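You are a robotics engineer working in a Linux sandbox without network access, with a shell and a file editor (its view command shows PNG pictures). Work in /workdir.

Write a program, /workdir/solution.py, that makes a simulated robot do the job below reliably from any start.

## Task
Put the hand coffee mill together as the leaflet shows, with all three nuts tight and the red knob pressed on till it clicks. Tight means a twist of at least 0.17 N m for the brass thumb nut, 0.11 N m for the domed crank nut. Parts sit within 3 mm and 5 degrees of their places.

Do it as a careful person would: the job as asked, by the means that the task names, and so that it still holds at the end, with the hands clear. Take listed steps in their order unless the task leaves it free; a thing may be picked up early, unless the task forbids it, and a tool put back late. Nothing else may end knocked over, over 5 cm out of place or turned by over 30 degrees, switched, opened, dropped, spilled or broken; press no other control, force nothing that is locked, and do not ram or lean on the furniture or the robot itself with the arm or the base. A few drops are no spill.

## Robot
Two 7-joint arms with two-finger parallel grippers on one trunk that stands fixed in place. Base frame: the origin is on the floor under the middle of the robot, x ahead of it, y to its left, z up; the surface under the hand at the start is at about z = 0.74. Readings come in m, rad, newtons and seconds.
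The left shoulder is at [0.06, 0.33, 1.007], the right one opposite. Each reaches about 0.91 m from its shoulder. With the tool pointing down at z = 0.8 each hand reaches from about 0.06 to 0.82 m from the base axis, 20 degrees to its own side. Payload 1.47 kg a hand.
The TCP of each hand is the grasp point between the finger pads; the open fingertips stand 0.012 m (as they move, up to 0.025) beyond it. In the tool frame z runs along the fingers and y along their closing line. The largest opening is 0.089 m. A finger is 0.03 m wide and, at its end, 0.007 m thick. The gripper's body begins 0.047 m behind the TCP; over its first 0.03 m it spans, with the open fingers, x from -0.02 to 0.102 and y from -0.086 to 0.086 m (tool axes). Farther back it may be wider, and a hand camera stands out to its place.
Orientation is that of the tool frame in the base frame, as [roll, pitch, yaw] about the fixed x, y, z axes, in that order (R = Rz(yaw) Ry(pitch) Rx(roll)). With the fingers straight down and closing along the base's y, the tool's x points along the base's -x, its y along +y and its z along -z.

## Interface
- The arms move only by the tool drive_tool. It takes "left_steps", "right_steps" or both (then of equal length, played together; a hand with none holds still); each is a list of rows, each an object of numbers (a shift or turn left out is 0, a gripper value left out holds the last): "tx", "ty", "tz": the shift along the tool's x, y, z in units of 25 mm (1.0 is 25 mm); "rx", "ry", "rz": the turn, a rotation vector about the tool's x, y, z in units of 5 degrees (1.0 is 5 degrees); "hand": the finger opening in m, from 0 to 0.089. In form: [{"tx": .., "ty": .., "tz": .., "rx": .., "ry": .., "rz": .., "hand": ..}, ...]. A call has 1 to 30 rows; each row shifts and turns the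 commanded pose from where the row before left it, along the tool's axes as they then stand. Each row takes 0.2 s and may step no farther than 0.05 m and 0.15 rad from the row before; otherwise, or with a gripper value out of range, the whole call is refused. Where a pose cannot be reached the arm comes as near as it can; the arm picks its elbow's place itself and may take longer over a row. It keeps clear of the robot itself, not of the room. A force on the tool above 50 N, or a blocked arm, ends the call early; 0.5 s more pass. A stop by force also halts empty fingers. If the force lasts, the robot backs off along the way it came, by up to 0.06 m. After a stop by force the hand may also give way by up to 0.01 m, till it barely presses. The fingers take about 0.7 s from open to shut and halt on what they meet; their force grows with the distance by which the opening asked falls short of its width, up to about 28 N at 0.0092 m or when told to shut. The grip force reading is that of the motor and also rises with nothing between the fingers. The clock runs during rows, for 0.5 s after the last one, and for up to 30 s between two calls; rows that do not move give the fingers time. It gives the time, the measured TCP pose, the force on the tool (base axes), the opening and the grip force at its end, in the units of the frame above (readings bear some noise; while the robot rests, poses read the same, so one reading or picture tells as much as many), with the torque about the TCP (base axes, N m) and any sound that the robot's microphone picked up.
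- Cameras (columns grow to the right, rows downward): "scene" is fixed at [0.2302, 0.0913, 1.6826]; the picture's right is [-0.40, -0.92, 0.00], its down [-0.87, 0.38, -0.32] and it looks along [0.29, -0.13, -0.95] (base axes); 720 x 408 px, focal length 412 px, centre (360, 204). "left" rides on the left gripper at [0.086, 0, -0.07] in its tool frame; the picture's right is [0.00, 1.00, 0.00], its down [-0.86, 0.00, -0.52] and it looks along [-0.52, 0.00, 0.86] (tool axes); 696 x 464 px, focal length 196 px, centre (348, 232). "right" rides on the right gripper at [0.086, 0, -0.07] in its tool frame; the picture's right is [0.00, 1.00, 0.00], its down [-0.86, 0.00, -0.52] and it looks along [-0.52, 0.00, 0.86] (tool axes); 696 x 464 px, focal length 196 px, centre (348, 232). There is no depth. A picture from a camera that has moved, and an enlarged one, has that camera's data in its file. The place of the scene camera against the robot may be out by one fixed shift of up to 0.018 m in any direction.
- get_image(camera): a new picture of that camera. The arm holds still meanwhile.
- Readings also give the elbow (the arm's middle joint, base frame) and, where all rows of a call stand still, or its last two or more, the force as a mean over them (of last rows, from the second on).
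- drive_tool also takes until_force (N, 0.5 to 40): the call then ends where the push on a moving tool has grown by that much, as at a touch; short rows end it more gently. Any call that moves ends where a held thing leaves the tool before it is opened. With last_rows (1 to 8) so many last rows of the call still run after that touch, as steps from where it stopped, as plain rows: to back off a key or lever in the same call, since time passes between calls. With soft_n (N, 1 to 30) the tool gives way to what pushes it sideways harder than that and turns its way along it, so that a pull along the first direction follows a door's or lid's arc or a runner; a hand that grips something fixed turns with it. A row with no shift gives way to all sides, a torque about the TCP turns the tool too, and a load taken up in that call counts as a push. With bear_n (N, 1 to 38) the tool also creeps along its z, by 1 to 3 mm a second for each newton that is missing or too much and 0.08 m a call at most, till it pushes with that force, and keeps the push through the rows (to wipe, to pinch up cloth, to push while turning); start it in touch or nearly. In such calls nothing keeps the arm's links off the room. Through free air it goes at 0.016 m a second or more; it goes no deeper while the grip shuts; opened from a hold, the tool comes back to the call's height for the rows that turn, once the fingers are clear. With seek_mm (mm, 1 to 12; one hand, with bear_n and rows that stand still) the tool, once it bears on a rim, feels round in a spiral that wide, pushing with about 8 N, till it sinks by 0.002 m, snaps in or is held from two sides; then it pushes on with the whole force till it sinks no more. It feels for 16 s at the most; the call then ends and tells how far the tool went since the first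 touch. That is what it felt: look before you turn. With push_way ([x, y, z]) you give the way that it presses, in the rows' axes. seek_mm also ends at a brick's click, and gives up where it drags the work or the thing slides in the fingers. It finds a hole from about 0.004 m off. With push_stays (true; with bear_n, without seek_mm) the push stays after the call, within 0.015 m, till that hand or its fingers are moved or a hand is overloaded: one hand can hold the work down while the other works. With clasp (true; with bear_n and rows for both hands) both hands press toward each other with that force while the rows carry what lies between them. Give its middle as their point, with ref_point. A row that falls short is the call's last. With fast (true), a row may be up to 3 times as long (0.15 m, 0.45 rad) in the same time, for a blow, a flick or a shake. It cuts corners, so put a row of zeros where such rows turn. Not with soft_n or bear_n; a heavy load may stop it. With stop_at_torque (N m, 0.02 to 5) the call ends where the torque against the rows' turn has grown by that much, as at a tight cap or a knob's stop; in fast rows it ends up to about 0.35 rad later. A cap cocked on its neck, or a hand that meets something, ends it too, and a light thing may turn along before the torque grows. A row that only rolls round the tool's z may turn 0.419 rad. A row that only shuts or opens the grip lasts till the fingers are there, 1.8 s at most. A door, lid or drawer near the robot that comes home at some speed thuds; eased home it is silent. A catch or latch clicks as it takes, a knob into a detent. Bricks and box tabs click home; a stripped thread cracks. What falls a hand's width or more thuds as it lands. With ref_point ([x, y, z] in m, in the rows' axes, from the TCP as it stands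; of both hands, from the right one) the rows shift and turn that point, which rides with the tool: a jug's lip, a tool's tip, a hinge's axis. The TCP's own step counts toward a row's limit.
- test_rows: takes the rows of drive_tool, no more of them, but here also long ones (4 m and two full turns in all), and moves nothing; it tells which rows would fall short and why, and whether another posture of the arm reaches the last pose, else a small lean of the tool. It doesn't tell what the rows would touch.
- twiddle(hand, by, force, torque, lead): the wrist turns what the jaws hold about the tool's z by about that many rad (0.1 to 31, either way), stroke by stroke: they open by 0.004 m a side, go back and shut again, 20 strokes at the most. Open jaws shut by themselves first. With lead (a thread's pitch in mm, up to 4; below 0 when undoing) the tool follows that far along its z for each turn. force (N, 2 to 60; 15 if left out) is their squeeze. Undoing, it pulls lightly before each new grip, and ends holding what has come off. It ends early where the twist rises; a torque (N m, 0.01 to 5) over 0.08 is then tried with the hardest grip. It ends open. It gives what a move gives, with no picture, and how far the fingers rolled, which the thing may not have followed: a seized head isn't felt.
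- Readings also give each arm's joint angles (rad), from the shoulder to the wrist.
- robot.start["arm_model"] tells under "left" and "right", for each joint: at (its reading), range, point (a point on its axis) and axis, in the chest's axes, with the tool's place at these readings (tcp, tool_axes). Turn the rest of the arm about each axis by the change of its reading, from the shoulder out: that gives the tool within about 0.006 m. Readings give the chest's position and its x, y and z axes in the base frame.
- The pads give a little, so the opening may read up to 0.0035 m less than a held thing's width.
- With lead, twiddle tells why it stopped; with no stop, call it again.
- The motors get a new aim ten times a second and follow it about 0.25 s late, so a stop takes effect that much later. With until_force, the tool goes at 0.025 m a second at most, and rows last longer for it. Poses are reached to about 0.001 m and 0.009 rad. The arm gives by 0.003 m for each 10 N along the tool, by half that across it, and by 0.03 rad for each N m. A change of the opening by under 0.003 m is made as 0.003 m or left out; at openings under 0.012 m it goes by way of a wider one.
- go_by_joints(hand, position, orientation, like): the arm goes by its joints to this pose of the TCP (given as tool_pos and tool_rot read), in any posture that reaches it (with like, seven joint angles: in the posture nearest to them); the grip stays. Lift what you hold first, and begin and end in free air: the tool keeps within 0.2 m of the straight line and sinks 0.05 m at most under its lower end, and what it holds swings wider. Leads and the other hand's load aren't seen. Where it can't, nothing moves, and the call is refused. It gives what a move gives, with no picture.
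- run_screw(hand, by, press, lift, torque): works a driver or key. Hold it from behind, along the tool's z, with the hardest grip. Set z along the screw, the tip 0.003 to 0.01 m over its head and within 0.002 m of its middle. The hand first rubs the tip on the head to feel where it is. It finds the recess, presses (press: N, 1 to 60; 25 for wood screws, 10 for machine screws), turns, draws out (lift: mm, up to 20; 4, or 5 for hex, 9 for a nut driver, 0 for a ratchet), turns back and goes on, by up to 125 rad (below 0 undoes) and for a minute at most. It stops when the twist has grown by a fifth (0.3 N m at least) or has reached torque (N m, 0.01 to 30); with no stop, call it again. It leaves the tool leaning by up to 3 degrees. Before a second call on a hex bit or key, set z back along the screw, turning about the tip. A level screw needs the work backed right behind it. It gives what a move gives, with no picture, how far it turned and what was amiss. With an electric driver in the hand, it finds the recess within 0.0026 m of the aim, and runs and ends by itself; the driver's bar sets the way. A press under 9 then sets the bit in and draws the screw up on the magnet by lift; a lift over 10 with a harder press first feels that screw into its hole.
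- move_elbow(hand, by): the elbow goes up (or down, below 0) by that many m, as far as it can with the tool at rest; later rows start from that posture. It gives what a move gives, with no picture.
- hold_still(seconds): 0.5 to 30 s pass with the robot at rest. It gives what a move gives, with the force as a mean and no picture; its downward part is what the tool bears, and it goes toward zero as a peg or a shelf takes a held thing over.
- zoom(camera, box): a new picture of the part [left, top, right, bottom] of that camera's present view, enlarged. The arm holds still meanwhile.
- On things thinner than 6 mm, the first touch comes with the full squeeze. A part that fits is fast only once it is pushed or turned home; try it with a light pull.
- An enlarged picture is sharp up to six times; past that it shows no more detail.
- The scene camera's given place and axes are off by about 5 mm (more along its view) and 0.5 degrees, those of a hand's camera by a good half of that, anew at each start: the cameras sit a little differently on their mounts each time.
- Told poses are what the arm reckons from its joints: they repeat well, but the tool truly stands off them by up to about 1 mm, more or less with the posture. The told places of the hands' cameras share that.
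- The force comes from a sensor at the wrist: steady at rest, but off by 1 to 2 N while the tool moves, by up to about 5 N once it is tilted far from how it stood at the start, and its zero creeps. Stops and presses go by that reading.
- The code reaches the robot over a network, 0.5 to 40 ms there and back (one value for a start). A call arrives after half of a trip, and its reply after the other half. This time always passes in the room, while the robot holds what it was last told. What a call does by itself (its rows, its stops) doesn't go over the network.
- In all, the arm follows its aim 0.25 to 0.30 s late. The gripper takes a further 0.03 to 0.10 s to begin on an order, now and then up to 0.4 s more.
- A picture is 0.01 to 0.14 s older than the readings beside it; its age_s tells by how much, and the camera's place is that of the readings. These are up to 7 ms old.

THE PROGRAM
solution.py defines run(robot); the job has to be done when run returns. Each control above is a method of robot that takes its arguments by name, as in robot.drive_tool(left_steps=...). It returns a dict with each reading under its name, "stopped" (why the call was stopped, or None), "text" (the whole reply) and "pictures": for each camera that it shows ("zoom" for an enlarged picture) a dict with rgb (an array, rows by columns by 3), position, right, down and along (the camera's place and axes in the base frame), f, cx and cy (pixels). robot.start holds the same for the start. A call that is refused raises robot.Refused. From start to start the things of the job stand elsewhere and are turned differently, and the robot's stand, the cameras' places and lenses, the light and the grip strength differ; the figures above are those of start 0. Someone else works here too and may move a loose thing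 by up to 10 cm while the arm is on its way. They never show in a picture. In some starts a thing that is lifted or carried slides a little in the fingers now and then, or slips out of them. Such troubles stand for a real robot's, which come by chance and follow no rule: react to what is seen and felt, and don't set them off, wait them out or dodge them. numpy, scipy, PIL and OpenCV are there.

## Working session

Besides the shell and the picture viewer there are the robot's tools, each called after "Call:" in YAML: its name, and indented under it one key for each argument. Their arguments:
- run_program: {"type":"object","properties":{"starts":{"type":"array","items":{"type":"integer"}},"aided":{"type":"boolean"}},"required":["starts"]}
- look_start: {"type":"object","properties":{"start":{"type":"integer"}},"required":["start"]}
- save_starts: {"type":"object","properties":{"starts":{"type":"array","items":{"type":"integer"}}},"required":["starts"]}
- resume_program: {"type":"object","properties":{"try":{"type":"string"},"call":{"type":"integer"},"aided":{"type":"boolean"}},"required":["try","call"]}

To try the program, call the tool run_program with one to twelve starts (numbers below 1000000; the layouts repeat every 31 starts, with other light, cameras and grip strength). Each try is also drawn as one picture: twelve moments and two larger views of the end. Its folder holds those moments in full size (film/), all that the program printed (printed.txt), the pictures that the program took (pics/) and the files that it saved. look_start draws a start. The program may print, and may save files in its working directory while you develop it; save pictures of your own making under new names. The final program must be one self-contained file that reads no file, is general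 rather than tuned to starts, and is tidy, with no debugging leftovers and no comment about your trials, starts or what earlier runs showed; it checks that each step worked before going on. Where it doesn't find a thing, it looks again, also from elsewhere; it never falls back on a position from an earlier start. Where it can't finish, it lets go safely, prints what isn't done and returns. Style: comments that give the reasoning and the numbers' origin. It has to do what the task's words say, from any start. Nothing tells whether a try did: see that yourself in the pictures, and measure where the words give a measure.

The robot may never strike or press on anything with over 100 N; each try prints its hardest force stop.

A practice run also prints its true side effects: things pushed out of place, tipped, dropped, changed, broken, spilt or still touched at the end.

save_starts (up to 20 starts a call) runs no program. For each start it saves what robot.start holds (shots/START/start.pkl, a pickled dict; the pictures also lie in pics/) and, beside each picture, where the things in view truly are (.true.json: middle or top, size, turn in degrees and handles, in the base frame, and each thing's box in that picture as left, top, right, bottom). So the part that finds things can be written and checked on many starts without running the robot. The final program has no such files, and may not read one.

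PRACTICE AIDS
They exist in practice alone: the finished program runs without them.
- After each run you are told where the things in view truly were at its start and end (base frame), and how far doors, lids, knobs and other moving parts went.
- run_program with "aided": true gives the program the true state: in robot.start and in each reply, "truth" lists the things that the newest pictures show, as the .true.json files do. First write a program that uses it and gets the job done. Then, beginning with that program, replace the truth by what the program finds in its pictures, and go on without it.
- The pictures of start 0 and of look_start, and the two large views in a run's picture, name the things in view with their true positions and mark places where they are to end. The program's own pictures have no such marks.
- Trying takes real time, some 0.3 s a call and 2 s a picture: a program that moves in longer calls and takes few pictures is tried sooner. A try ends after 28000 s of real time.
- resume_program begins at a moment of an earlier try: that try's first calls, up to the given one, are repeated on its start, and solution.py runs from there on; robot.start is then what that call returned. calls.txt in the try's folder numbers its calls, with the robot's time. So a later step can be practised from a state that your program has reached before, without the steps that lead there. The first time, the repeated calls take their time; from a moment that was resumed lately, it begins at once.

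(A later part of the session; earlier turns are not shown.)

```bash
cd /workdir/dev; cat p6_hands.py dbg.py truth.py x0.py x1.py x3.py
```

```text
# ---------------------------------------------------------------- moving about and handling parts

HOVER = 60.0                       # the hand looks at a part from this far above its grip
LEANS = deg([30, 42, 18, 54, 6])   # at 30 degrees the camera looks straight down


def level_frame(tool):
    """Axes along the fingers' bearing, along their closing line, and up."""
    across = unit(tool.R[:, 1] * [1, 1, 0])
    return np.array([np.cross(across, UP), across, UP]).T


class Hands:
    """Both arms and what is known of the bench. One arm works while the other is parked."""

    def __init__(self, robot):
        self.robot = robot
        self.arms = [Arm(robot, side, robot.start) for side in ("left", "right")]
        self.mill, self.parts, self.busy, self.helper = None, [], None, None

    def solids(self, arm, *but):
        """All that is in this arm's way, the other arm included."""
        other = self.arms[arm is self.arms[0]]
        if other is self.helper:
            solids = [solid.at(other.tool) for solid in hand_solids(other.width)]
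            solids += [Solid(p - LINK, p + LINK, rounded=True) for p in link_points(other, other.q[None])[0, 13::3]]
        else:
            solids = [Solid((-100, -150, 980), (440, 150, 1680), frame=Pose([0, 410 * other.sign, 0]))]
        if self.mill:
            solids += [solid.at(self.mill) for solid in FITTINGS + MILL_HULL]
        return solids + [solid for part in self.parts if part not in but for solid in part.solids()]

    def park(self, arm):
        self.busy = arm
        self.travel(arm, Pose([310, 400 * arm.sign, 1070], attitude(0, deg(15))))
        self.busy = None

    def travel(self, arm, goal, near=None):
        """Swings the arm to the goal, by way of higher poses where the direct way is not free."""
        if self.busy not in (None, arm):
            self.park(self.busy)
        self.busy = arm
        q, merit = arm.solve([goal], [near]) if near is not None else (None, [0])
        if merit[0] == 0:
            q, merit = arm.postures([goal])
        if merit[0] == 0:
            raise Trouble(f"the {arm.side} arm cannot reach {goal.p.round()}")
        solids = self.solids(arm, arm.load) + [Solid((0, -900, 0), (1200, 900, BENCH))]
        load = arm.held.outward(arm.load.kind.skin) if arm.load else None

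        def retreats(pose, q):
            back = UP + 0.3 * unit((arm.points[0] - pose.p) * [1, 1, 0])
            poses = [pose + rise * back for rise in (50, 110, 180, 260)]
            angles, merits = arm.solve(poses, [q] * len(poses))
            return [(pose, q)] + [(a, b) for a, b, merit in zip(poses, angles, merits) if merit > 0]

        def free(a, b):
            path = np.linspace(a[1], b[1], int(np.abs(a[1] - b[1]).max() / 0.04) + 2)
            p = arm.forward(path)[0]
            # go_by_joints refuses ways that bulge by 200 mm or sag by 50.
            if np.linalg.norm(p - np.linspace(p[0], p[-1], len(p)), axis=1).max() > 190:
                return False
            room = clearance(arm, path, arm.width, solids, load)
            return p[:, 2].min() > p[[0, -1], 2].min() - 45 and room.min() > min(15, room[0] - 1, room[-1] - 1)

        out, home = retreats(arm.tool, arm.q), retreats(goal, q[0])
        middle = Pose([450, 150 * arm.sign, 1060], attitude(0, deg(30)))
        ways = [[out[0], a, b, home[0]] for _, _, a, b in
                sorted((i + j, i, a, b) for i, a in enumerate(out) for j, b in enumerate(home))]
        ways += [way[:2] + [(middle, arm.postures([middle])[0][0])] + way[2:] for way in ways]
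        for way in ways:
            legs = [(a, b) for a, b in zip(way, way[1:]) if a is not b]
            if all(free(a, b) for a, b in legs):
                for _, (pose, angles) in legs:
                    arm.swing(pose, angles)
                    if arm.stopped:
                        raise Trouble(f"the {arm.side} arm was stopped on its way: {arm.stopped}")
                return
        raise Trouble(f"the {arm.side} arm has no free way to {goal.p.round()}")

    def plan(self, part, goals, way, leans=LEANS):
        """The best way to take the part to one of the goals: arm, hold, the part's pose, joint angles.

        None if no hold serves both for picking it up and for putting it there.
        """
        kind, starts, best, least = part.kind, part.kind.alike(part.pose), None, np.inf
        for rank, lean in enumerate(leans):
            holds = [kind.hold(bearing, lean) for bearing in kind.bearings]
            for arm in self.arms:
                solids = self.solids(arm, part)
                up, q = rate(arm, [pose @ hold for hold in holds for pose in starts], kind.opening, solids, HOVER * UP)
                up, q = up.reshape(len(holds), -1), q.reshape(len(holds), -1, 7)
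                for i in np.flatnonzero(np.isfinite(up).any(1)):
                    down = rate(arm, [goal @ holds[i] for goal in goals], kind.opening, solids, way)[0]
                    cost = up[i].min() + down.min() + 0.7 * rank
                    if cost < least:
                        best, least = (arm, holds[i], starts[up[i].argmin()], q[i, up[i].argmin()]), cost
            if least < 7 + rank:
                break
        log("plan", kind.name, least, best and (best[0].side, np.degrees(np.arccos(-best[1].R[2, 2])), np.degrees((best[2] @ best[1]).yaw)))  # DEV
        return best

    def pick(self, part, arm, hold, pose, q):
        """Looks at the part from close by, takes it and lifts it."""
        kind = part.kind
        self.travel(arm, pose @ hold + HOVER * UP, q)
        arm.grip(kind.opening)
        view = arm.look(pose.outward(kind.middle), kind.radius + 15)
        guess = pose  # DEV
        pose, support = fit([view], kind.shape, pose, [9, 9, 0, 0, 0, 0.2 * (kind.folds <= 2 or pose.tilt > 1)], search=10, pivot=kind.middle)
        log("look", kind.name, pose.p, pose.p - guess.p, np.degrees(wrap(pose.yaw - guess.yaw)), support); show("look", view, (kind.shape, pose))  # DEV
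        part.pose = pose
        arm.move(pose @ hold + (HOVER - 10) * UP)
        arm.move(pose @ hold, step=5, until_force=6)
        if arm.stopped:
            raise Trouble(f"the fingers met something above the {kind.name}")
        arm.grip(0)
        if not -4.5 < arm.width - kind.width < 2:
            raise Trouble(f"the fingers did not close on the {kind.name}")
        arm.load, arm.held = part, arm.tool.inverse() @ pose
        arm.held.p[1] -= arm.held.outward(np.array([*kind.spot, kind.floor + 6]))[1]      # the fingers centre it
        arm.move(arm.aim + HOVER * UP, step=12)

    def gauge(self, arm, view):
        """Measures how the load sits in the fingers; they leave it free to slide and to pivot."""
        kind, pose = arm.load.kind, arm.tool @ arm.held
        guess = pose  # DEV
        pose, support = fit([view], kind.shape, pose, [2, 0.4, 1, 0.005, 0.03, 0.04 * (kind.folds <= 2)],
                            frame=level_frame(arm.tool), pivot=(*kind.spot, kind.floor + 6))
        log("gauge", kind.name, (pose.p - guess.p) @ level_frame(arm.tool), spin_of(pose.R @ guess.R.T) @ level_frame(arm.tool) * 1000, support); show("held", view, (kind.shape, pose))  # DEV
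        arm.held = arm.tool.inverse() @ pose

    def release(self, arm, rise=HOVER):
        part, arm.load = arm.load, None
        part.pose = arm.tool @ arm.held
        arm.grip(part.kind.opening)
        arm.move(arm.aim + rise * UP, step=15)

    def stroke(self, part, seat):
        """The arm, hold, tool bearings (in turning order) and first joint angles for turning a nut."""
        kind, bearings, best, most = part.kind, deg(np.arange(160, -161, -8)), None, 0
        for arm in self.arms:
            for lean in deg([30, 20, 40, 50, 60]):
                hold = kind.hold(0, lean)
                cost, q = rate(arm, [Pose(seat, yawed(b)) @ hold for b in bearings], kind.opening,
                               self.solids(arm, part), 25 * UP)
                cost = np.where(cost < 7, cost, np.inf)
                for first in range(len(bearings) - 3):
                    last = first
                    # A stroke ends where the posture would jump, and at 15 rows.
                    while last + 1 < len(bearings) and last < first + 15 and np.abs(q[last + 1] - q[last]).max() < 0.4:
                        last += 1
                        worth = last - first - 0.5 * cost[first:last + 1].max() + 2 * (arm is self.busy) - abs(lean - deg(30)) * 3
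                        if worth > most:
                            best, most = (arm, hold, bearings[first:last + 1], q[first]), worth
        log("stroke", best and (best[0].side, np.degrees(np.arccos(-best[1].R[2, 2])).round(), np.degrees(best[2][[0, -1]]), best[3], round(most, 1)))  # DEV
        return best


# ---------------------------------------------------------------- development only
import pickle, time, os
np.set_printoptions(suppress=True, precision=2, linewidth=170)
_LOG = None
_N = [0]
def log(*a):
    global _LOG
    if _LOG is None: _LOG = open('log.txt', 'w')
    print(*a, file=_LOG, flush=True)
def overlay(view, items, gain=1.4):
    im = cv2.convertScaleAbs(view.rgb[..., ::-1], alpha=gain)
    for k, (shape, pose) in enumerate(items):
        for u in view.project(edges_in(view, shape, pose)[0]):
            cv2.circle(im, (int(u[0] * 16), int(u[1] * 16)), 14, ((0, 255, 0), (255, 0, 255), (255, 255, 0))[k % 3], -1, cv2.LINE_AA, 4)
    return im
def show(tag, view, *items):
    _N[0] += 1
    os.makedirs('ov', exist_ok=True)
    cv2.imwrite(f'ov/{_N[0]:03d}_{tag}.jpg', overlay(view, items), [1, 90])
    d = {k: v for k, v in view.__dict__.items() if k not in ('log', 'tool', 'eye', 'screens')}; d['screens_'] = [(x.half, x.pose.p, x.pose.R, x.rounded) for x in view.screens]
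    pickle.dump((d, (view.tool.p, view.tool.R), (view.eye.p, view.eye.R), [(p.p, p.R) for s, p in items]), open(f'ov/{_N[0]:03d}_{tag}.pkl', 'wb'))
def load_view(f):
    d, tool, eye, poses = pickle.load(open(f, 'rb'))
    v = View.__new__(View); v.__dict__.update(d); v.tool = Pose(*tool); v.eye = Pose(*eye); v.screens = [Solid(-h, h, r, Pose(p, R)) for h, p, R, r in d.get('screens_', [])]
    v.log = cv2.GaussianBlur(np.log(v.rgb.astype(np.float32) + 12), (0, 0), 0.9)
    return v, [Pose(*p) for p in poses]
class Spy:
    """counts calls and logs the replies"""
    def __init__(s, robot, n=0): s.r = robot; s.start = s.start0 = robot.start; s.Refused = robot.Refused; s.n = n; s.t0 = time.time(); s.clock = 0
    def __getattr__(s, name):
        f = getattr(s.r, name)
        def call(**kw):
            r = f(**kw); s.n += 1; s.last = r
            side = kw.get('hand') or ('left' if 'left_steps' in kw else 'right')
            if 'clock' in r and name not in ('zoom', 'get_image', 'test_rows'):
                s.clock = r['clock']
                extra = [l for l in r['text'].split('\n') if not l.startswith(('left_', 'right_', 'clock', 'chest', 'left joints', 'right joints'))]
                opts = {k: (v if isinstance(v, bool) else np.round(v, 2).tolist()) for k, v in kw.items() if not k.endswith('steps') and k not in ('position', 'orientation', 'like', 'hand')}
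                rows = kw.get(side + '_steps', [])
                log(f"   #{s.n} t{r['clock']} {side[0]} {name[:5]} {len(rows)} {opts or ''} p{np.array(r[side + '_tool_pos']) * 1000} F{r[side + '_contact_force']} M{r[side + '_moment']} w{r[side + '_width'] * 1000:.1f}", *[e[:int(os.environ.get('W', 400))].replace('the force on the tool changed by as much as was asked; the commanded pose now lies on the row\'s line, as far along as the tool got', 'TOUCH') for e in extra])
            return r
        return call


NAMES = {'grounds drawer': drawer, 'ring burr': ring, 'burr spindle': spindle, 'bean hopper': hopper, 'white bearing bush': bush, 'wooden hopper cover': cover,
         'brass spacer collar': collar, 'crank arm': crank, 'brass thumb nut': thumb_nut, 'domed crank nut': domed_nut, 'red crank knob': knob}
KINDS = {k.name: k for k in NAMES.values()}
def true_part(t):
    k = NAMES[t['name']]; c = np.array(t['centre']) * 1000; yaw = deg(t['yaw'])
    if k is drawer: yaw += np.pi / 2; return Part(k, Pose([*(c - 30.5 * heading(yaw))[:2], BENCH], yawed(yaw)))
    if k is crank: return Part(k, Pose([*(c - 38.55 * heading(yaw))[:2], BENCH], yawed(yaw)))
    if k is hopper: yaw += np.pi / 4
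    if k is knob: return Part(k, Pose(c + 19 * heading(yaw), yawed(yaw) @ spin([0, -np.pi / 2, 0])))
    return Part(k, Pose([c[0], c[1], BENCH + 12 * (k is spindle)], yawed(yaw)))
def from_truth(job, things):
    job.parts = [true_part(t) for t in things if t['name'] in NAMES]
    b = [t for t in things if t['name'] == 'coffee mill box'][0]
    job.mill = Pose([b['centre'][0] * 1000 + 10, b['centre'][1] * 1000, BENCH])
def save(job, tag):
    P = lambda p: p and (p.p, p.R)
    d = dict(n=job.robot.n, start={k: v for k, v in job.robot.start0.items() if k != 'pictures'}, mill=P(job.mill), parts=[(p.kind.name, P(p.pose), p.fitted) for p in job.parts],
             busy=job.busy and job.arms.index(job.busy), helper=job.helper and job.arms.index(job.helper), arms=[(P(a.camera), a.load and job.parts.index(a.load), P(a.held), P(a.aim)) for a in job.arms],
             extra={k: v for k, v in job.__dict__.items() if isinstance(v, (float, int, np.ndarray))})
    pickle.dump(d, open(f'state_{job.robot.n}.pkl', 'wb')); log('== saved', tag, 'call', job.robot.n, 'clock', job.robot.clock)
def restore(cls, robot, f):
    d = pickle.load(open(f, 'rb')); P = lambda p: p and Pose(*p)
    spy = Spy(robot, d['n']); now = robot.start; spy.start = spy.start0 = d['start']
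    job = cls(spy); job.mill = P(d['mill']); job.__dict__.update(d['extra'])
    for name, pose, fitted in d['parts']:
        job.parts.append(Part(KINDS[name], P(pose))); job.parts[-1].fitted = fitted
    job.helper = None if d.get('helper') is None else job.arms[d['helper']]
    job.busy = None if d['busy'] is None else job.arms[d['busy']]
    for a, (cam, load, held, aim) in zip(job.arms, d['arms']):
        a.camera = P(cam); a.load = None if load is None else job.parts[load]; a.held = P(held); a.read(now); a.aim = P(aim)
    return job

def tr(job, name, near=None):
    r = job.robot.get_image(camera='scene')
    r2 = job.robot.get_image(camera=job.busy.side) if job.busy else r
    T = [t for t in r['truth'] + r2['truth'] if name in t['name']]
    if near is not None: T.sort(key=lambda t: np.linalg.norm(np.array(t['centre'][:2]) * 1000 - near[:2]))
    return [(t['centre'], t['yaw']) for t in T[:1]]
TIP = [Turned([(0, -14), (5.4, -14), (3.8, -14), (3.8, -3), (2.95, 0), (0, 0)], [4], [2])]

class X(Hands):
    def get(self, kind): return [p for p in self.parts if p.kind is kind and not p.fitted][0]
    def at(self, z, x=0, y=0, yaw=0): return self.mill @ Pose([x, y, z], yawed(yaw))
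    def stack(self):
        return BOX + [Moved(piece, self.mill.inverse() @ part.pose) for part in self.parts if part.fitted for piece in part.kind.shape]
    def shift_mill(self, pose):
        for part in self.parts:
            if part.fitted: part.pose = pose @ self.mill.inverse() @ part.pose
        self.mill = pose
    def locate(self, view, search=5):
        pose, sup = fit([view], self.stack(), self.mill, [3, 3, 0, 0, 0, 0.02], search=search)
        log('mill', pose.p, pose.p - self.mill.p, np.degrees(pose.yaw), sup); show('mill', view, (self.stack(), pose))
        self.shift_mill(pose)
    def hover(self, part, seat, rise):
        goals = part.kind.alike(self.mill @ seat)
        for k in range(2):
            plan = self.plan(part, goals, rise * UP)
            arm = plan[0]
            try:
                self.pick(part, *plan); break
            except Trouble as e:
                log('TROUBLE', e); arm.grip(part.kind.opening); arm.move(arm.aim + 150 * UP)
                T = self.robot.get_image(camera=arm.side)['truth']
                part.pose = [true_part(t) for t in T if NAMES.get(t['name']) is part.kind][0].pose
        self.gauge(arm, arm.look((arm.tool @ arm.held).p, part.kind.radius + 5))
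        cost, q = rate(arm, [g @ arm.held.inverse() for g in goals], part.kind.opening, self.solids(arm, part), rise * UP)
        seat = self.mill.inverse() @ goals[cost.argmin()]
        tool = self.mill @ seat @ arm.held.inverse()
        F = level_frame(tool); out = F[:, 0] * np.sign(F[:, 0] @ tool.R[:, 0])
        back = part.kind.width / 2 + 25
        self.travel(arm, tool + (rise + 8) * UP - back * out, q[cost.argmin()])
        view = arm.look((arm.tool @ arm.held).p + back / 2 * out, 55)
        self.gauge(arm, view)
        view.screens = [s.at(arm.tool @ arm.held) for s in part.kind.hull]
        self.locate(view)
        return arm, seat, view
    def put(self, part, seat, rise, depth, miss=0):
        arm, seat, view = self.hover(part, seat, rise)
        self.lower(arm, part, seat, rise, depth, miss)
    def lower(self, arm, part, seat, rise, depth, miss=0):
        goal = self.mill @ seat
        tool = goal @ arm.held.inverse() + [miss, 0, 0]
        arm.move(tool + rise * UP); arm.move(tool + (depth + 3) * UP, step=4, until_force=5)
        save(self, 'above ' + part.kind.name)
        arm.move(tool + -4 * UP, step=2, until_force=3)
        log('seat', part.kind.name, self.mill.inward((arm.tool @ arm.held).p), (arm.tool @ arm.held).p - goal.p)
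        if (arm.tool @ arm.held).p[2] - goal.p[2] > 2:
            arm.drive([arm.aim] * 3, bear_n=8, seek_mm=4, push_way=list(map(float, -UP @ arm.tool.R)))
            log('seat', part.kind.name, self.mill.inward((arm.tool @ arm.held).p), (arm.tool @ arm.held).p - goal.p)
        self.release(arm, rise + 10); part.fitted = True; part.pose = goal
        view = arm.look(part.pose.p, 45)
        p2, sup = fit([view], part.kind.shape, part.pose, [2, 2, 2, 0, 0, 0.02])
        log('after', self.mill.inward(p2.p), sup); show('after', view, (part.kind.shape, p2))
        save(self, part.kind.name)
def fixcam(job):
    T = pickle.load(open('/workdir/dev/camtruth.pkl', 'rb'))
    for arm in job.arms:
        t = Pose(*T[0, arm.side]); tip = np.array([0, 0, 15.]); d = unit(tip - arm.camera.p)
        c = arm.camera.turned(spin_of(t.R @ arm.camera.R.T), tip)
        arm.camera = c + d * ((t.p - c.p) @ t.R[:, 2]) / (d @ t.R[:, 2])

def run(robot):
    job = X(Spy(robot)); truth = list(robot.start['truth'])
    job.busy = job.arms[0]
    for arm in job.arms[::-1]:
        job.travel(arm, Pose([430, 60 * arm.sign, 1000], attitude(0, deg(35))))
        views = []
        for width in (16, WIDE_OPEN):
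            arm.grip(width); views.append(arm.picture([203, 230, 493, 423])); show('fing', views[-1])
        arm.camera, sup = camera_from_fingers(views); log('cam', arm.camera.p, spin_of(CAMERA.R.T @ arm.camera.R) * 1000, sup)
        def go(eye, lean=30, first=False):
            poses = [Pose(eye - R @ arm.camera.p, R) for R in [attitude(deg(b), deg(lean)) for b in (0, -15, 15, -30, 30)]]
            cost, q = rate(arm, poses, WIDE_OPEN, job.solids(arm), 0 * UP); log(cost)
            k = (cost + [0, .3, .3, .6, .6]).argmin()
            job.travel(arm, poses[k], q[k])
        if job.mill is None:
            go(np.array([530, -35, 1150.]))
            show('wide', arm.picture([174, 40, 522, 272]))
            truth += robot.get_image(camera=arm.side)['truth']
            b = [t for t in truth if t['name'] == 'coffee mill box'][0]
            job.mill = Pose([b['centre'][0] * 1000 + 9, b['centre'][1] * 1000, BENCH])
        pocket = job.mill.outward(LID * UP)
        for x, y, z in ((-90, -70, 300), (-50, 40, 165), (0, -40, 165), (0, 70, 300)):
            go(pocket + [x, y * arm.sign, z])
            show('par', arm.look(pocket, 70), (BOX, job.mill))
        for x, y in ((-50, 230), (-310, 130)):
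            go(job.mill.outward(np.array([x, y * arm.sign, 340.])))
            show('survey', arm.picture([174, 70, 522, 302]))
            truth += robot.get_image(camera=arm.side)['truth']
    pickle.dump((truth, job.mill.p, [(a.camera.p, a.camera.R) for a in job.arms]), open('truth.pkl', 'wb'))
```

```bash
cd /workdir/dev; cat t3.py t2.py off.py lay.py x2.py x4.py
```

```text
from off import *
CAMS=pickle.load(open('/workdir/dev/cams37.pkl','rb'))
g=np.mgrid[-55:56:6,-55:56:6,85:86].reshape(3,-1).T; g=g[np.hypot(g[:,0],g[:,1])>28]
def get(s):
    d=f'/workdir/runs/037_start{s}/'
    T,mill,cams=pickle.load(open(d+'truth.pkl','rb')); mill=Pose(mill)
    T=list({(t['name'],tuple(t['centre'])):t for t in T if t['name'] in NAMES}.values())
    V=[]; fs=sorted(glob.glob(d+'ov/*par.pkl'))
    for f in sorted(glob.glob(d+'ov/*survey.pkl')):
        v=load_view(f)[0]; side='right' if len(V)<2 else 'left'; v.eye=v.tool@Pose(*CAMS[s,side][:2]); v.wood=load_view(fs[4*(len(V)>1)])[0].tint(mill.outward(g)); V.append(v)
    return V,[true_part(t) for t in T],mill
kinds=[drawer,ring,rest,hopper,thumb_nut,thumb_nut,bush,cover,collar,crank,domed_nut,knob]
if __name__=='__main__':
  for s in range(31,39):
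    V,P,mill=get(s); t0=time.time()
    solids=[x.at(mill) for x in FITTINGS+MILL_HULL]
    def free(p):
        r=mill.inward(p)
        return -430<r[0]<230 and -330<r[1]<320 and min(x.distance(p*[1,1,0]+(BENCH+5)*UP) for x in solids)>6
    poses=identify(V,kinds,free); S,places=identify.last
    out=[]
    for i,(k,p) in enumerate(zip(kinds,poses)):
        if p is None: out.append(f'{k.name[:5]} NONE {S[i].max():.2f}'); continue
        t=min([q for q in P if q.kind is (spindle if k is rest else k)],key=lambda q:np.linalg.norm(q.pose.p-p.p)); d=np.linalg.norm((t.pose.p-p.p)[:2])
        dy=0 if k.folds>2 else wrap(p.yaw-t.pose.yaw,2*np.pi/k.folds)
        if k is knob: dy=np.arccos(np.clip(p.R[:,2]@t.pose.R[:,2],-1,1))
        j=np.linalg.norm(np.array(places)-p.outward(k.middle)[:2],axis=1).argmin(); o=np.sort(np.delete(S[i],j))
        out.append(f'{k.name[:5]} {S[i,j]:.2f}/{o[-1-(k is thumb_nut)]:.2f}'+(f' BAD{d:.0f},{np.degrees(dy):.0f}' if d>3.5 or abs(dy)>.12 else ''))
    print(s,f'{time.time()-t0:.0f}s',' | '.join(out))
    if s==31: print([V[0].tint(p.pose.outward(rest.flesh-[0,0,12]))-V[0].wood for p in P if p.kind is spindle])
from off import *
from scipy.optimize import least_squares
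def camera_from_parallax(views, mill):
    camera = views[0].tool.inverse() @ views[0].eye
    seen = []
    for view in views:
        pose, support = fit([view], BOX, mill, [5, 5, 5, 0, 0, 0.03], search=9, pivot=LID * UP, first=2.5)
        seen.append(view.eye.inward(pose.outward(LID * UP))); sups.append(support)
    tips = np.array([0, 0, 15.0])
    mount = lambda x: camera.turned(camera.R @ [x[0], x[1], 0], tips) + x[2] * unit(camera.p - tips)
    def errors(x):
        return np.concatenate([((view.tool @ mount(x)).outward(p) - [x[3], x[4], BENCH + LID]) * [1, 1, 0.5] for view, p in zip(views, seen)])
    r = least_squares(errors, [0, 0, 0, *mill.p[:2]])
    return mount(r.x), r.x, r.fun
CT=pickle.load(open('/workdir/dev/camtruth.pkl','rb'))
out={}
for s in range(31,39):
    d=f'/workdir/runs/037_start{s}/'
    T,mill,cams=pickle.load(open(d+'truth.pkl','rb'))
    fs=sorted(glob.glob(d+'ov/*par.pkl'))
    for side,F in (('right',fs[:4]),('left',fs[4:])):
        sups=[]
        cam,x,f=camera_from_parallax([load_view(f)[0] for f in F],Pose(mill))
        print(s,side,x[:2]*1000,x[2:3],x[3:]-mill[:2],'res',np.abs(f.reshape(-1,3)).max(0),'z',f[2::3]*2,'sup',np.array(sups))
        out[s,side]=(cam.p,cam.R,x[3:])
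pickle.dump(out,open('/workdir/dev/cams37.pkl','wb'))
import sys,glob,json
sys.path.insert(0,'/workdir/dev')
exec(''.join(open(f).read() for f in sorted(glob.glob('/workdir/dev/p[1-9]_*.py'))+['/workdir/dev/dbg.py','/workdir/dev/truth.py']))
import lay
log=print
class Fake:
    def __init__(s,n): s.start=pickle.load(open(f'/workdir/shots/{n}/start.pkl','rb'))
def rim(view, pose, r, z, at=(0,0), reach=1.2, quiet=False, arc=None):
    """circle fit in the plane z of the part frame"""
    c=np.array([at[0],at[1],z],float); a=np.linspace(0,2*np.pi,120,endpoint=False)
    for rc in np.geomspace(reach,0.25,8):
        d=np.c_[np.cos(a),np.sin(a),0*a]; P=pose.outward(c+r*d); T=np.c_[-np.sin(a),np.cos(a),0*a]@pose.R.T
        ok=view.shows(P); sc=view.f/view.eye.inward(P)[:,2].mean()
        uv,n=view.normals(P,T); off,st=view.nearest_edges(uv,n,max(rc*sc,1.5))
        J=np.array([((view.project(P+1e-3*m)-uv)*n).sum(1)*1e3/sc for m in (pose.R[:,0],pose.R[:,1],d@pose.R.T)]).T
        x=robust_step(J,off/sc,ok*(st>0.015)*1.0,rc/2.5,np.zeros(3),[5,5,5]); c[:2]+=x[:2]; r+=x[2]
    e=pose.inward(view.eye.p)-c
    if not quiet: print(f'  z{z} r {r:.2f} centre {c[:2]} eye {e} inl {np.mean(ok*(st>0.015)*(abs(off/sc)<.12)):.2f}')
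    return c,r,e
def V(run,n): return load_view(glob.glob(f'/workdir/runs/{run}_*/ov/{n:03d}_*.pkl')[0] if isinstance(run,str) else glob.glob(f'/workdir/runs/{run:03d}_*/ov/{n:03d}_*.pkl')[0])
def crop(view,c,half,size=400,items=(),gain=1.4):
    u=view.project(np.array(c,float)); sc=view.f/view.eye.inward(np.array(c,float))[2]; k=size/(2*half*sc)
    M=np.array([[k,0,size/2-k*u[0]],[0,k,size/2-k*u[1]]]); im=cv2.warpAffine(cv2.convertScaleAbs(view.rgb[...,::-1],alpha=gain),M,(size,size),flags=cv2.INTER_CUBIC)
    for j,(sh,p) in enumerate(items):
        for w in view.project(edges_in(view,sh,p)[0]):
            w=M@[*w,1]; cv2.circle(im,(int(w[0]*16),int(w[1]*16)),16,((0,255,0),(255,0,255))[j%2],-1,cv2.LINE_AA,4)
    return im
def sheet(ims,cols,f='/tmp/m1.png'):
    ims=ims+[ims[0]*0]*(-len(ims)%cols); cv2.imwrite(f,np.vstack([np.hstack(ims[i:i+cols]) for i in range(0,len(ims),cols)]))
def tri(views, pose, r, z, at=(0,0), reach=1.0):
    A=[];b=[];R=[]
    for v in views:
        c,rr,e=rim(v,pose,r,z,at,reach,True); d=unit(e); M=np.eye(3)-np.outer(d,d); A.append(M); b.append(M@c); R.append((rr,e[2]))
    x=np.linalg.lstsq(np.vstack(A),np.concatenate(b),rcond=None)[0]
    print('  tri',x,'r',np.array([rr*(1-(x[2]-z)/h) for rr,h in R]),'res',np.array([np.linalg.norm(M@x-y) for M,y in zip(A,b)])); return x
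def V2(run,n):
    """start-0 view of the old runs with the parallax-corrected camera"""
    v,P=V(run,n); T=pickle.load(open('/workdir/dev/camtruth.pkl','rb'))
    side='left' if v.tool.inward(v.eye.p)[0]<85 else 'right'
    old=v.eye; v.eye=v.tool@Pose(*T[0,side])
    return v,[Pose(p.p+(lambda q:(lambda d:v.eye.p+d*(q[2]-v.eye.p[2])/d[2]-q)(v.eye.R@old.inward(q)))(p.p+20*UP),p.R) for p in P]
import json,glob,numpy as np
K={'grounds drawer':'Dr','ring burr':'Ri','burr spindle':'Sp','bean hopper':'Ho','white bearing bush':'Bu','wooden hopper cover':'Cv','brass spacer collar':'Cl','crank arm':'Cr','brass thumb nut':'Tn','domed crank nut':'Dn','red crank knob':'Kn'}
def things(s):
    T={}
    for c in ('scene','left','right'):
        for t in json.load(open(f'/workdir/shots/{s}/pics/000_{c}.true.json'))['things']:
            T[(t['name'],tuple(t['centre']))]=t
    return list(T.values())
def boxpos(T):
    box=[t for t in T if t['name']=='coffee mill box']
    if box: return np.array(box[0]['centre'][:2])*1000+[10,0]
    hw=sorted([t['centre'][:2] for t in T if t['name']=='black handwheel'])
    if len(hw)==3: return np.array(hw[0])*1000-[-172,283]
    sp=[t for t in T if t['name']=='burr spindle'][0]
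    return np.array(sp['centre'][:2])*1000-[73,-205]
if __name__=='__main__':
  for s in range(16):
    T=things(s); b=boxpos(T)
    out=[]
    for t in T:
        p=np.array(t['centre'][:2])*1000-b
        k=K.get(t['name'])
        if k: out.append(f"{k}({p[0]:.0f},{p[1]:.0f}"+(f",{t['yaw']:.0f}" if k in('Dr','Cr','Kn','Ho') else '')+")")
    print(s,b,' '.join(out))

def run(robot):
    job = Hands(Spy(robot)); from_truth(job, robot.start['truth'])
    job.busy = job.arms[0]; arm = job.arms[1]
    for az, P in ((20, [660, -40, 900]), (60, [430, -10, 840])):
        g = Pose(P, attitude(deg(az), deg(30)))
        job.travel(arm, g); cmd = g
        def rep(tag):
            print(f'{tag:10s}', arm.tool.p - cmd.p, (spin_of(arm.tool.R @ cmd.R.T) * 1000).round(0), (arm.q * 1000).round(0))
        def go(d, n=1, z=0, **o):
            nonlocal cmd
            P = [cmd + np.array(d) * (k + 1) / n for k in range(n)]; P += [P[-1]] * z
            arm.drive(arm.rows(P, cmd), **o); cmd = P[-1]; rep(f'{d}{n},{z}'.replace(' ', ''))
        rep('swing')
        arm.read(job.robot.hold_still(seconds=1)); rep('hold')
        go([0, 0, 0]); go([0, 0, 0], 10)
        go([1, 0, 0]); go([0, 0, 0]); go([-1, 0, 0]); go([0, 1, 0]); go([0, -1, 0], 1, 4); go([0, 0, -.5]); go([0, 0, -.5])
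        go([0, 0, -20], 10); go([0, 0, 0], 5); go([0, 0, -3], 3); go([0, 0, -3], 3, until_force=4); go([30, 0, 0]); go([0, 0, 0], 5)
        job.travel(arm, cmd, arm.q); rep('swing')
        cmd = cmd + [0.5, 0, 0]; arm.swing(cmd, arm.q); rep('swing.5')
        cmd = cmd + [0, 0.5, 0]; arm.swing(cmd, arm.q); rep('swing.5')
        go([0, 0, -2], 2); go([0, 0, -2], 2); go([0, 0, 60], 3)

def run(robot):
    job = X(Spy(robot)); from_truth(job, robot.start['truth'] + [dict(name='coffee mill box', centre=[.71, 0, 0])])
    job.calibrate()
    part = min([p for p in job.parts if p.kind in (bush, collar, ring, thumb_nut)], key=lambda p: np.linalg.norm(p.pose.p[:2] - [470, 0]) + 60 * (p.kind is not bush))
    log(part.kind.name, part.pose.p); print(part.kind.name)
    for arm in job.arms[::-1]:
        R = attitude(0, deg(30)); c = part.pose.p + part.kind.height * UP
        first = True
        for h, d in ((140, 45), (260, 80)):
            for dx, dy in ((-1, 0), (0.5, 0), (0, 1), (0, -1)):
                g = Pose(c + [dx * d, dy * d, h] - R @ arm.camera.p, R)
                if first: job.travel(arm, g); arm.grip(88); first = False
                else: arm.move(g)
                v = arm.look(c, 30)
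                p, sup = fit([v], part.kind.shape, part.pose, [9, 9, 0, 0, 0, 0], search=6)
                log(arm.side, p.p, sup); show(arm.side, v, (part.kind.shape, p))
```

```bash
cd /workdir/dev; python3 lay.py; ls ../runs/037_start31 ../runs/037_start31/ov; cat ../runs/037_start31/log.txt | cut -c1-200 | head -70; for r in 027 028 029 030 031 032 033 034 035 036; do ls ../runs/${r}_start0 | tr '\n' ' '; echo; done
```

```text
0 [670. -35.] Dr(-105,156,-101) Ri(-240,32) Sp(73,-205) Ho(-38,-144,-48) Bu(-256,-117) Cv(36,169) Cl(-206,204) Cr(-327,163,-159) Tn(-126,74) Tn(-179,-108) Dn(-177,76) Kn(-11,-264,169)
1 [720.  15.] Dr(-85,182,-52) Ri(-162,-36) Sp(74,-204) Ho(-32,-135,-45) Bu(15,-266) Cv(30,141) Cl(-202,183) Cr(-204,-129,172) Tn(-163,80) Tn(-276,89) Dn(-292,-154) Kn(-175,-247,80)
2 [670. -35.] Dr(-216,160,-28) Ri(-19,-262) Sp(73,-205) Ho(-32,-135,-45) Bu(-62,159) Cv(24,187) Cl(-269,-102) Cr(-174,4,-85) Tn(-218,-160) Tn(-267,35) Dn(-153,-109) Kn(-229,-36,-56)
3 [670.  65.] Dr(-120,154,-12) Ri(-166,-115) Sp(73,-205) Ho(-32,-135,-45) Bu(-266,-128) Cv(37,132) Cl(2,201) Cr(-202,48,-84) Tn(-256,-28) Tn(-298,79) Dn(-209,-54) Kn(-334,-168,156)
4 [720.  65.] Dr(-118,154,-23) Ri(-225,-241) Sp(73,-205) Ho(-38,-142,-50) Bu(-253,-23) Cv(43,147) Cl(-210,46) Cr(-266,127,38) Tn(-366,120) Tn(-247,-96) Dn(26,-276) Kn(-200,-162,95)
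5 [599. -79.] Dr(-13,199,-90) Ri(256,-218) Sp(73,-205) Ho(19,-94,-63) Bu(-112,19) Cv(118,189) Cl(-124,-189) Cr(19,269,5) Tn(-187,104) Tn(-138,206) Dn(-221,-196) Kn(-103,124,156)
6 [670. -85.] Dr(-53,137,-93) Ri(-305,-82) Sp(73,-205) Ho(-32,-135,-45) Bu(-253,-145) Cv(52,182) Cl(-244,8) Cr(-152,116,80) Tn(-238,90) Tn(-248,151) Dn(-163,-49) Kn(-157,-189,39)
7 [ 720. -135.] Dr(-95,188,-101) Ri(-170,-126) Sp(73,-205) Ho(-66,-153,-35) Bu(179,-259) Cv(38,159) Cl(-216,-37) Cr(-157,53,-41) Tn(-243,-128) Tn(-193,192) Dn(-293,-30) Kn(-242,-238,116)
8 [670. -35.] Dr(-232,186,82) Ri(-235,-248) Sp(73,-205) Ho(-32,-135,-45) Bu(-160,-106) Cv(47,134) Cl(-38,139) Cr(-173,91,-16) Tn(-323,-92) Tn(-171,-50) Dn(-12,-263) Kn(-235,-50,-69)
9 [643. -74.] Dr(-22,201,73) Ri(-80,-173) Sp(73,-205) Ho(-5,-96,-45) Bu(-244,-98) Cv(89,218) Cl(-118,233) Cr(-224,228,144) Tn(-138,160) Tn(-174,-32) Dn(-253,-196) Kn(-163,52,172)
10 [715. -32.] Dr(5,216,176) Ri(-132,-145) Sp(73,-205) Ho(-27,-88,-45) Bu(-38,-202) Cv(-154,248) Cl(-282,22) Cr(-174,132,-78) Tn(-159,-65) Tn(-124,35) Dn(-188,-158) Kn(-276,142,144)
11 [720. -35.] Dr(-59,184,-53) Ri(-270,40) Sp(90,-243) Ho(-32,-135,-45) Bu(-150,-244) Cv(68,179) Cl(-146,30) Cr(-238,-77,-71) Tn(-209,115) Tn(-199,173) Dn(-243,192) Kn(-185,-188,91)
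12 [720. -35.] Dr(-96,150,-78) Ri(-8,-266) Sp(73,-205) Ho(-32,-135,-45) Bu(-266,-98) Cv(19,130) Cl(-198,-213) Cr(-324,61,40) Tn(-216,-32) Tn(-263,167) Dn(-259,-205) Kn(-197,145,-91)
13 [670. -35.] Dr(-125,178,137) Ri(-167,-144) Sp(72,-252) Ho(-32,-135,-45) Bu(-153,-207) Cv(56,134) Cl(-173,-25) Cr(-275,-38,-118) Tn(-17,217) Tn(-291,241) Dn(-224,-227) Kn(-272,128,155)
14 [720. -35.] Dr(-109,158,-134) Ri(-303,-75) Sp(73,-205) Ho(-32,-135,-45) Bu(-203,-48) Cv(-226,214) Cl(33,163) Cr(-266,47,141) Tn(12,216) Tn(-137,42) Dn(-148,-238) Kn(-202,-117,175)
15 [670.  65.] Dr(-33,174,10) Ri(-281,-142) Sp(74,-226) Ho(-40,-175,-16) Bu(-271,-41) Cv(75,203) Cl(91,-115) Cr(-242,161,-173) Tn(-167,-91) Tn(-169,38) Dn(-144,103) Kn(-204,100,45)
../runs/037_start31:
calls.txt
film
film.png
log.txt
ov
pics
printed.txt
solution.py
truth.pkl

../runs/037_start31/ov:
001_fing.jpg
001_fing.pkl
002_fing.jpg
002_fing.pkl
003_wide.jpg
003_wide.pkl
004_par.jpg
004_par.pkl
005_par.jpg
005_par.pkl
006_par.jpg
006_par.pkl
007_par.jpg
007_par.pkl
008_survey.jpg
008_survey.pkl
009_survey.jpg
009_survey.pkl
010_fing.jpg
010_fing.pkl
011_fing.jpg
011_fing.pkl
012_par.jpg
012_par.pkl
013_par.jpg
013_par.pkl
014_par.jpg
014_par.pkl
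015_par.jpg
015_par.pkl
016_survey.jpg
016_survey.pkl
017_survey.jpg
017_survey.pkl
   #1 t5.0 l go_by 0  p[ 310.3  399.7 1070.1] F[-0.3, -0.1, 0.8] M[0.01, -0.01, 0.0] w89.0
   #2 t11.3 r go_by 0  p[430.  -59.9 999.4] F[-0.4, -0.4, -0.3] M[0.05, -0.08, 0.03] w89.0
   #3 t12.7 r drive 1  p[430.  -59.9 999.4] F[-0.4, -0.3, -0.5] M[0.04, -0.11, 0.03] w16.3
   #5 t14.2 r drive 1  p[430.  -59.9 999.4] F[-0.2, -0.4, -0.4] M[0.05, -0.07, 0.03] w88.3
cam [ 80.98   0.61 -68.32] [ 3.31  0.18 -3.9 ] 0.6902985074626866
[1.76 1.8  1.69 1.83 1.6 ]
   #7 t19.2 r go_by 0  p[ 494.3  -34.7 1049.9] F[-0.3, 0.1, 0.1] M[-0.01, -0.03, -0.02] w88.3
[1.77 1.8  1.71 1.83 1.62]
   #9 t21.9 r go_by 0  p[ 543.2   36.1 1025.3] F[0.2, 0.0, -0.3] M[0.01, 0.01, 0.01] w88.3
[2.1  1.84 2.48 1.86 2.53]
   #11 t24.9 r go_by 0  p[582.8 -74.5 890.3] F[-0.7, 0.1, 0.0] M[-0.01, -0.11, 0.0] w88.3
[1.76 1.82 1.8  1.83 1.74]
   #13 t27.7 r go_by 0  p[632.9   5.4 889.8] F[-0.3, 0.1, 0.1] M[-0.02, -0.04, 0.0] w88.3
[1.71 1.76 1.62 1.8  1.65]
   #15 t31.1 r go_by 0  p[ 633.  -103.2 1024.1] F[0.0, -0.2, -0.1] M[0.04, -0.02, 0.03] w88.3
[1.86 1.77 1.86 1.8  1.75]
   #17 t34.7 r go_by 0  p[ 583.3 -263.8  980. ] F[0.0, 0.2, 0.0] M[-0.01, -0.01, 0.0] w88.3
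[1.74 1.82 1.64 1.85 1.6 ]
   #19 t38.0 r go_by 0  p[ 322.6 -163.9  980.1] F[-0.3, -0.4, 0.1] M[0.05, -0.05, 0.02] w88.3
   #21 t41.7 r go_by 0  p[ 309.9 -399.4 1070. ] F[0.4, -0.2, 0.4] M[0.05, 0.07, 0.01] w88.3
   #22 t45.5 l go_by 0  p[429.8  59.1 999.3] F[0.1, 0.5, 1.4] M[-0.06, 0.12, -0.04] w89.0
   #23 t46.9 l drive 1  p[ 430.    60.3 1000.1] F[0.1, 0.4, 1.4] M[-0.05, 0.13, -0.03] w15.7
   #25 t48.3 l drive 1  p[ 430.    60.3 1000.1] F[0.1, 0.3, 1.4] M[-0.04, 0.13, -0.02] w88.3
cam [ 83.84  -0.89 -68.06] [ 2.76 -3.41  2.71] 0.8694029850746269
[1.77 1.73 1.82 1.65 2.23]
   #27 t55.1 l go_by 0  p[ 540.3 -106.1 1024.1] F[-0.4, 0.3, 1.0] M[-0.05, 0.01, -0.02] w88.3
[1.87 2.13 1.84 2.15 1.85]
   #29 t58.0 l go_by 0  p[580.8   4.4 888.9] F[0.0, -0.1, 1.6] M[0.03, 0.12, 0.02] w88.3
[1.77 1.71 1.82 1.61 2.2 ]
   #31 t60.8 l go_by 0  p[630.7 -75.1 889.2] F[-0.1, 0.7, 1.6] M[-0.08, 0.1, -0.04] w88.3
[1.73 1.66 1.78 1.62 1.83]
   #33 t63.4 l go_by 0  p[ 630.4   34.1 1024.6] F[0.2, 0.8, 1.0] M[-0.1, 0.1, -0.05] w88.3
[1.85 1.86 1.77 1.83 1.81]
   #35 t67.0 l go_by 0  p[580.8 193.6 979.2] F[0.2, 0.3, 1.0] M[-0.04, 0.09, -0.02] w88.3
[1.8  1.72 1.84 1.63 1.86]
   #37 t70.9 l go_by 0  p[320.4  94.  978.8] F[0.1, 0.2, 1.2] M[-0.02, 0.09, -0.01] w88.3
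calls.txt film film.png log.txt pics printed.txt solution.py state_398.pkl state_423.pkl 
calls.txt film film.png log.txt pics printed.txt solution.py state_432.pkl state_473.pkl 
calls.txt film film.png log.txt pics printed.txt solution.py state_475.pkl 
calls.txt film film.png log.txt pics printed.txt solution.py state_475.pkl state_488.pkl state_501.pkl state_514.pkl state_521.pkl state_528.pkl state_541.pkl 
calls.txt film film.png log.txt ov pics printed.txt solution.py state_557.pkl state_559.pkl 
calls.txt film film.png log.txt ov pics printed.txt solution.py state_572.pkl 
calls.txt film film.png log.txt ov pics printed.txt solution.py state_576.pkl 
calls.txt film film.png log.txt ov pics printed.txt solution.py state_570.pkl state_592.pkl 
calls.txt film film.png log.txt ov pics printed.txt solution.py 
calls.txt film film.png log.txt ov pics printed.txt solution.py state_14.pkl state_25.pkl state_31.pkl 
```

View /workdir/start0/pics/000_scene.png

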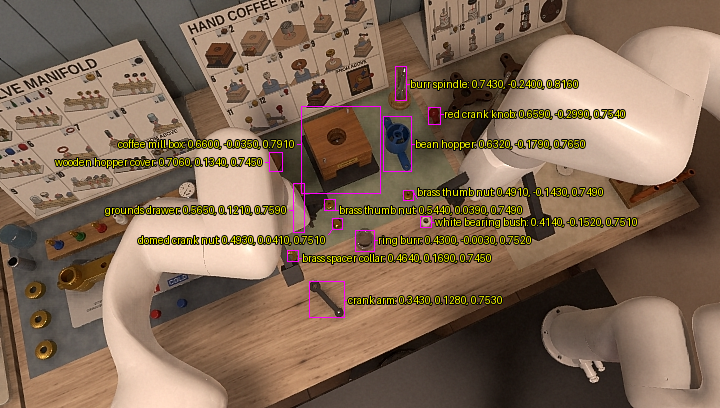

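```bash
cd /workdir/runs; for r in 024 025 026 027 028 029 030; do echo "=== $r"; awk '/^def fixcam/{f=1} f' ${r}_start0/solution.py | tail -n +7; done | cut -c1-220
```

```text
=== 024

def run(robot):
    job = restore(X, robot, '/workdir/runs/022_start0/state_279.pkl'); fixcam(job)
    job.mill = Pose([668, -38, 740], yawed(deg(-2)))
    n = 0
    for p in job.parts:
        if p.fitted and p.kind is thumb_nut: p.pose = job.at(90.5, *STUDS[n][:2]); n += 1
        elif p.fitted: p.pose = job.at({ring: 73, spindle: 56, hopper: 85}[p.kind], yaw=deg(-45))
    job.put(job.get(bush), Pose([0, 0, 126.3]), 66, 58)
    log(tr(job, 'bush'), tr(job, 'spindle'))
    job.put(job.get(cover), Pose([0, 0, 135]), 57, 49, miss=1.5)
    log(tr(job, 'cover'))
    job.put(job.get(collar), Pose([0, 0, 149.3]), 43, 35)
    log(tr(job, 'collar'), tr(job, 'mill box'))
    arm = job.busy
    for dx, dz in ((0, 100), (-40, 100)):
        arm.move(arm.aim + (job.at(184).p + [dx, 0, dz] - (arm.aim @ arm.camera).p))
        show('hex', arm.look(job.at(170).p, 18))
=== 025

def run(robot):
    job = restore(X, robot, '/workdir/runs/024_start0/state_319.pkl')
    job.put(job.get(collar), Pose([0, 0, 149]), 43, 35)
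    log(tr(job, 'collar'), tr(job, 'mill box'))
    arm = job.busy
    for dx, dz in ((0, 100), (-30, 100)):
        arm.move(arm.aim + (job.at(184).p + [dx, 0, dz] - (arm.aim @ arm.camera).p))
        show('hex', arm.look(job.at(170).p, 18))
    part = job.get(crank)
    arm, seat, view = job.hover(part, Pose([0, 0, 159], yawed(deg(-76 + 2))), 33)
    show('hex', arm.look(job.at(170).p, 18)); show('crank', arm.look((arm.tool @ arm.held).p, 18))
    job.seat_p, job.seat_R = seat.p, seat.R
    save(job, 'crank hover')
=== 026

def run(robot):
    job = restore(X, robot, '/workdir/runs/025_start0/state_367.pkl')
    arm = job.busy; part = arm.load
    job.lower(arm, part, Pose(job.seat_p, job.seat_R), 33, 25)
    log(tr(job, 'crank arm'), tr(job, 'spindle'))
    job.put(job.get(domed_nut), Pose([0, 0, 169]), 24, 15)
    log(tr(job, 'domed'), tr(job, 'crank arm'))
=== 027

def run(robot):
    job = restore(X, robot, '/workdir/runs/026_start0/state_395.pkl')
    arm = job.busy
    seat = job.at(169).p + [0, -.5, 0]
    hold = domed_nut.hold(0, deg(30))
    P = lambda b: Pose(seat + 4 * UP, yawed(b)) @ hold
    b = deg(-35)
    arm.move(P(b) + 40 * UP); arm.grip(30); arm.move(P(b), step=4, until_force=4)
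    job.seat, job.b = seat, b
    save(job, 'roll')
    f, l = heading(b), heading(b + np.pi / 2)
    s = 4.5
    cyc = [(3, 1), (-5, 1), (-13, 1), (-13, 0), (-13, -1), (-5, -1), (3, -1), (11, -1), (11, 0), (11, 1)]
    arm.move(P(b) + 11 * f); arm.move(P(b) + 11 * f + s * l)
    for k in range(3):
        arm.drive([P(b) + a * f + s * c * l for a, c in cyc]); log(tr(job, 'domed'), tr(job, 'crank arm'))
    arm.move(P(b))
    for k in range(1):
        arm.drive([P(b - deg(c)) for c in range(0, 41, 8)], hand=0, stop_at_torque=0.18); log(tr(job, 'domed'), tr(job, 'crank arm'))
        arm.grip(32); arm.move(P(b))
    save(job, 'rolled')
=== 028

def run(robot):
    job = restore(X, robot, '/workdir/runs/027_start0/state_423.pkl')
    arm, other = job.arms
    seat, b = job.seat, deg(-45)
    hold = domed_nut.hold(0, deg(30))
    P = lambda b: Pose(seat + 2 * UP, yawed(b)) @ hold
    arm.move(P(b)); arm.grip(30)
    job.helper, job.busy = arm, other
    R = attitude(deg(10), deg(80))
    stop = Pose(job.at(163, -9.55, -80).p - 26 * R[:, 2], R)
    job.travel(other, stop - 70 * heading(0)); other.grip(0)
    other.move(stop, step=4, until_force=4)
    log(tr(job, 'domed'), tr(job, 'crank arm'))
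    job.helper, job.busy = other, arm
    job.b = b
    save(job, 'stop')
    f, l = heading(b), heading(b + np.pi / 2)
    cyc = [(3, 1), (-5, 1), (-13, 1), (-13, 0), (-13, -1), (-5, -1), (3, -1), (11, -1), (11, 0), (11, 1)]
    arm.move(P(b) + 11 * f)
    for s in (5.5, 6.5):
        arm.move(P(b) + 11 * f + s * l)
        for k in range(2):
            arm.drive([P(b) + a * f + s * c * l for a, c in cyc]); log(s, tr(job, 'domed'), tr(job, 'crank arm'), other.force)
    for k in range(3):
        arm.drive([P(b) + a * f + s * c * l for a, c in cyc * 3]); log(s, tr(job, 'domed'), tr(job, 'crank arm'), other.force)
    arm.move(P(b)); log(tr(job, 'mill box'))
    save(job, 'rolled')
=== 029

def run(robot):
    job = restore(X, robot, '/workdir/runs/028_start0/state_473.pkl')
    arm, other = job.arms
    seat = job.seat + [0.5, 0.5, 0]
    hold = domed_nut.hold(0, deg(30))
    P = lambda b: Pose(seat + 2 * UP, yawed(b)) @ hold
    B = deg(np.arange(-25, -90, -8)); b = B[0]
    f, l = heading(b), heading(b + np.pi / 2)
    cyc = [(3, 1), (-5, 1), (-13, 1), (-13, 0), (-13, -1), (-5, -1), (3, -1), (11, -1), (11, 0), (11, 1)]
    stops = 0
    for k in range(12):
        arm.grip(30); arm.move(P(b))
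        save(job, 'stroke')
        arm.drive([P(c) for c in B], hand=0, stop_at_torque=0.18); stops += bool(arm.stopped)
        log(tr(job, 'domed'), tr(job, 'crank arm'), job.robot.last['right_contact_force'])
        if stops == 3: break
        if not arm.stopped:
            arm.grip(30); arm.move(P(b)); arm.move(P(b) + 11 * f)
            for k in range(2): arm.drive([P(b) + a * f + 7 * c * l for a, c in cyc * 3])
            arm.move(P(b))
    arm.grip(34); arm.move(arm.aim + 50 * UP)
    other.move(other.aim - 70 * heading(0))
    log(tr(job, 'mill box'), tr(job, 'crank arm'))
    job.helper = None; job.park(other); job.busy = arm
    save(job, 'tight')
=== 030

def run(robot):
    job = restore(X, robot, '/workdir/runs/028_start0/state_473.pkl')
    arm, other = job.arms
    seat = job.seat + [0.5, 0.5, 0]
    hold = domed_nut.hold(0, deg(30))
    P = lambda b: Pose(seat + 2 * UP, yawed(b)) @ hold
    B = deg(np.arange(-25, -90, -8)); b = B[0]
    f, l = heading(b), heading(b + np.pi / 2)
    cyc = [(3, 1), (-5, 1), (-13, 1), (-13, 0), (-13, -1), (-5, -1), (3, -1), (11, -1), (11, 0), (11, 1)]
    stops = 0
    for k in range(12):
        arm.grip(30); arm.move(P(b))
        save(job, 'stroke')
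        arm.drive([P(c) for c in B], hand=0, stop_at_torque=0.18); stops += bool(arm.stopped)
        log(tr(job, 'domed'), tr(job, 'crank arm'))
        if stops == 3: break
        if not arm.stopped:
            arm.grip(30); arm.move(P(b)); arm.move(P(b) + 11 * f)
            for k in range(2): arm.drive([P(b) + a * f + 7 * c * l for a, c in cyc * 3])
            arm.move(P(b))
    arm.grip(34); arm.move(arm.aim + 50 * UP)
    other.move(other.aim - 70 * heading(0))
    log(tr(job, 'mill box'), tr(job, 'crank arm'))
    job.helper = None; job.park(other); job.busy = arm
    save(job, 'tight')
```

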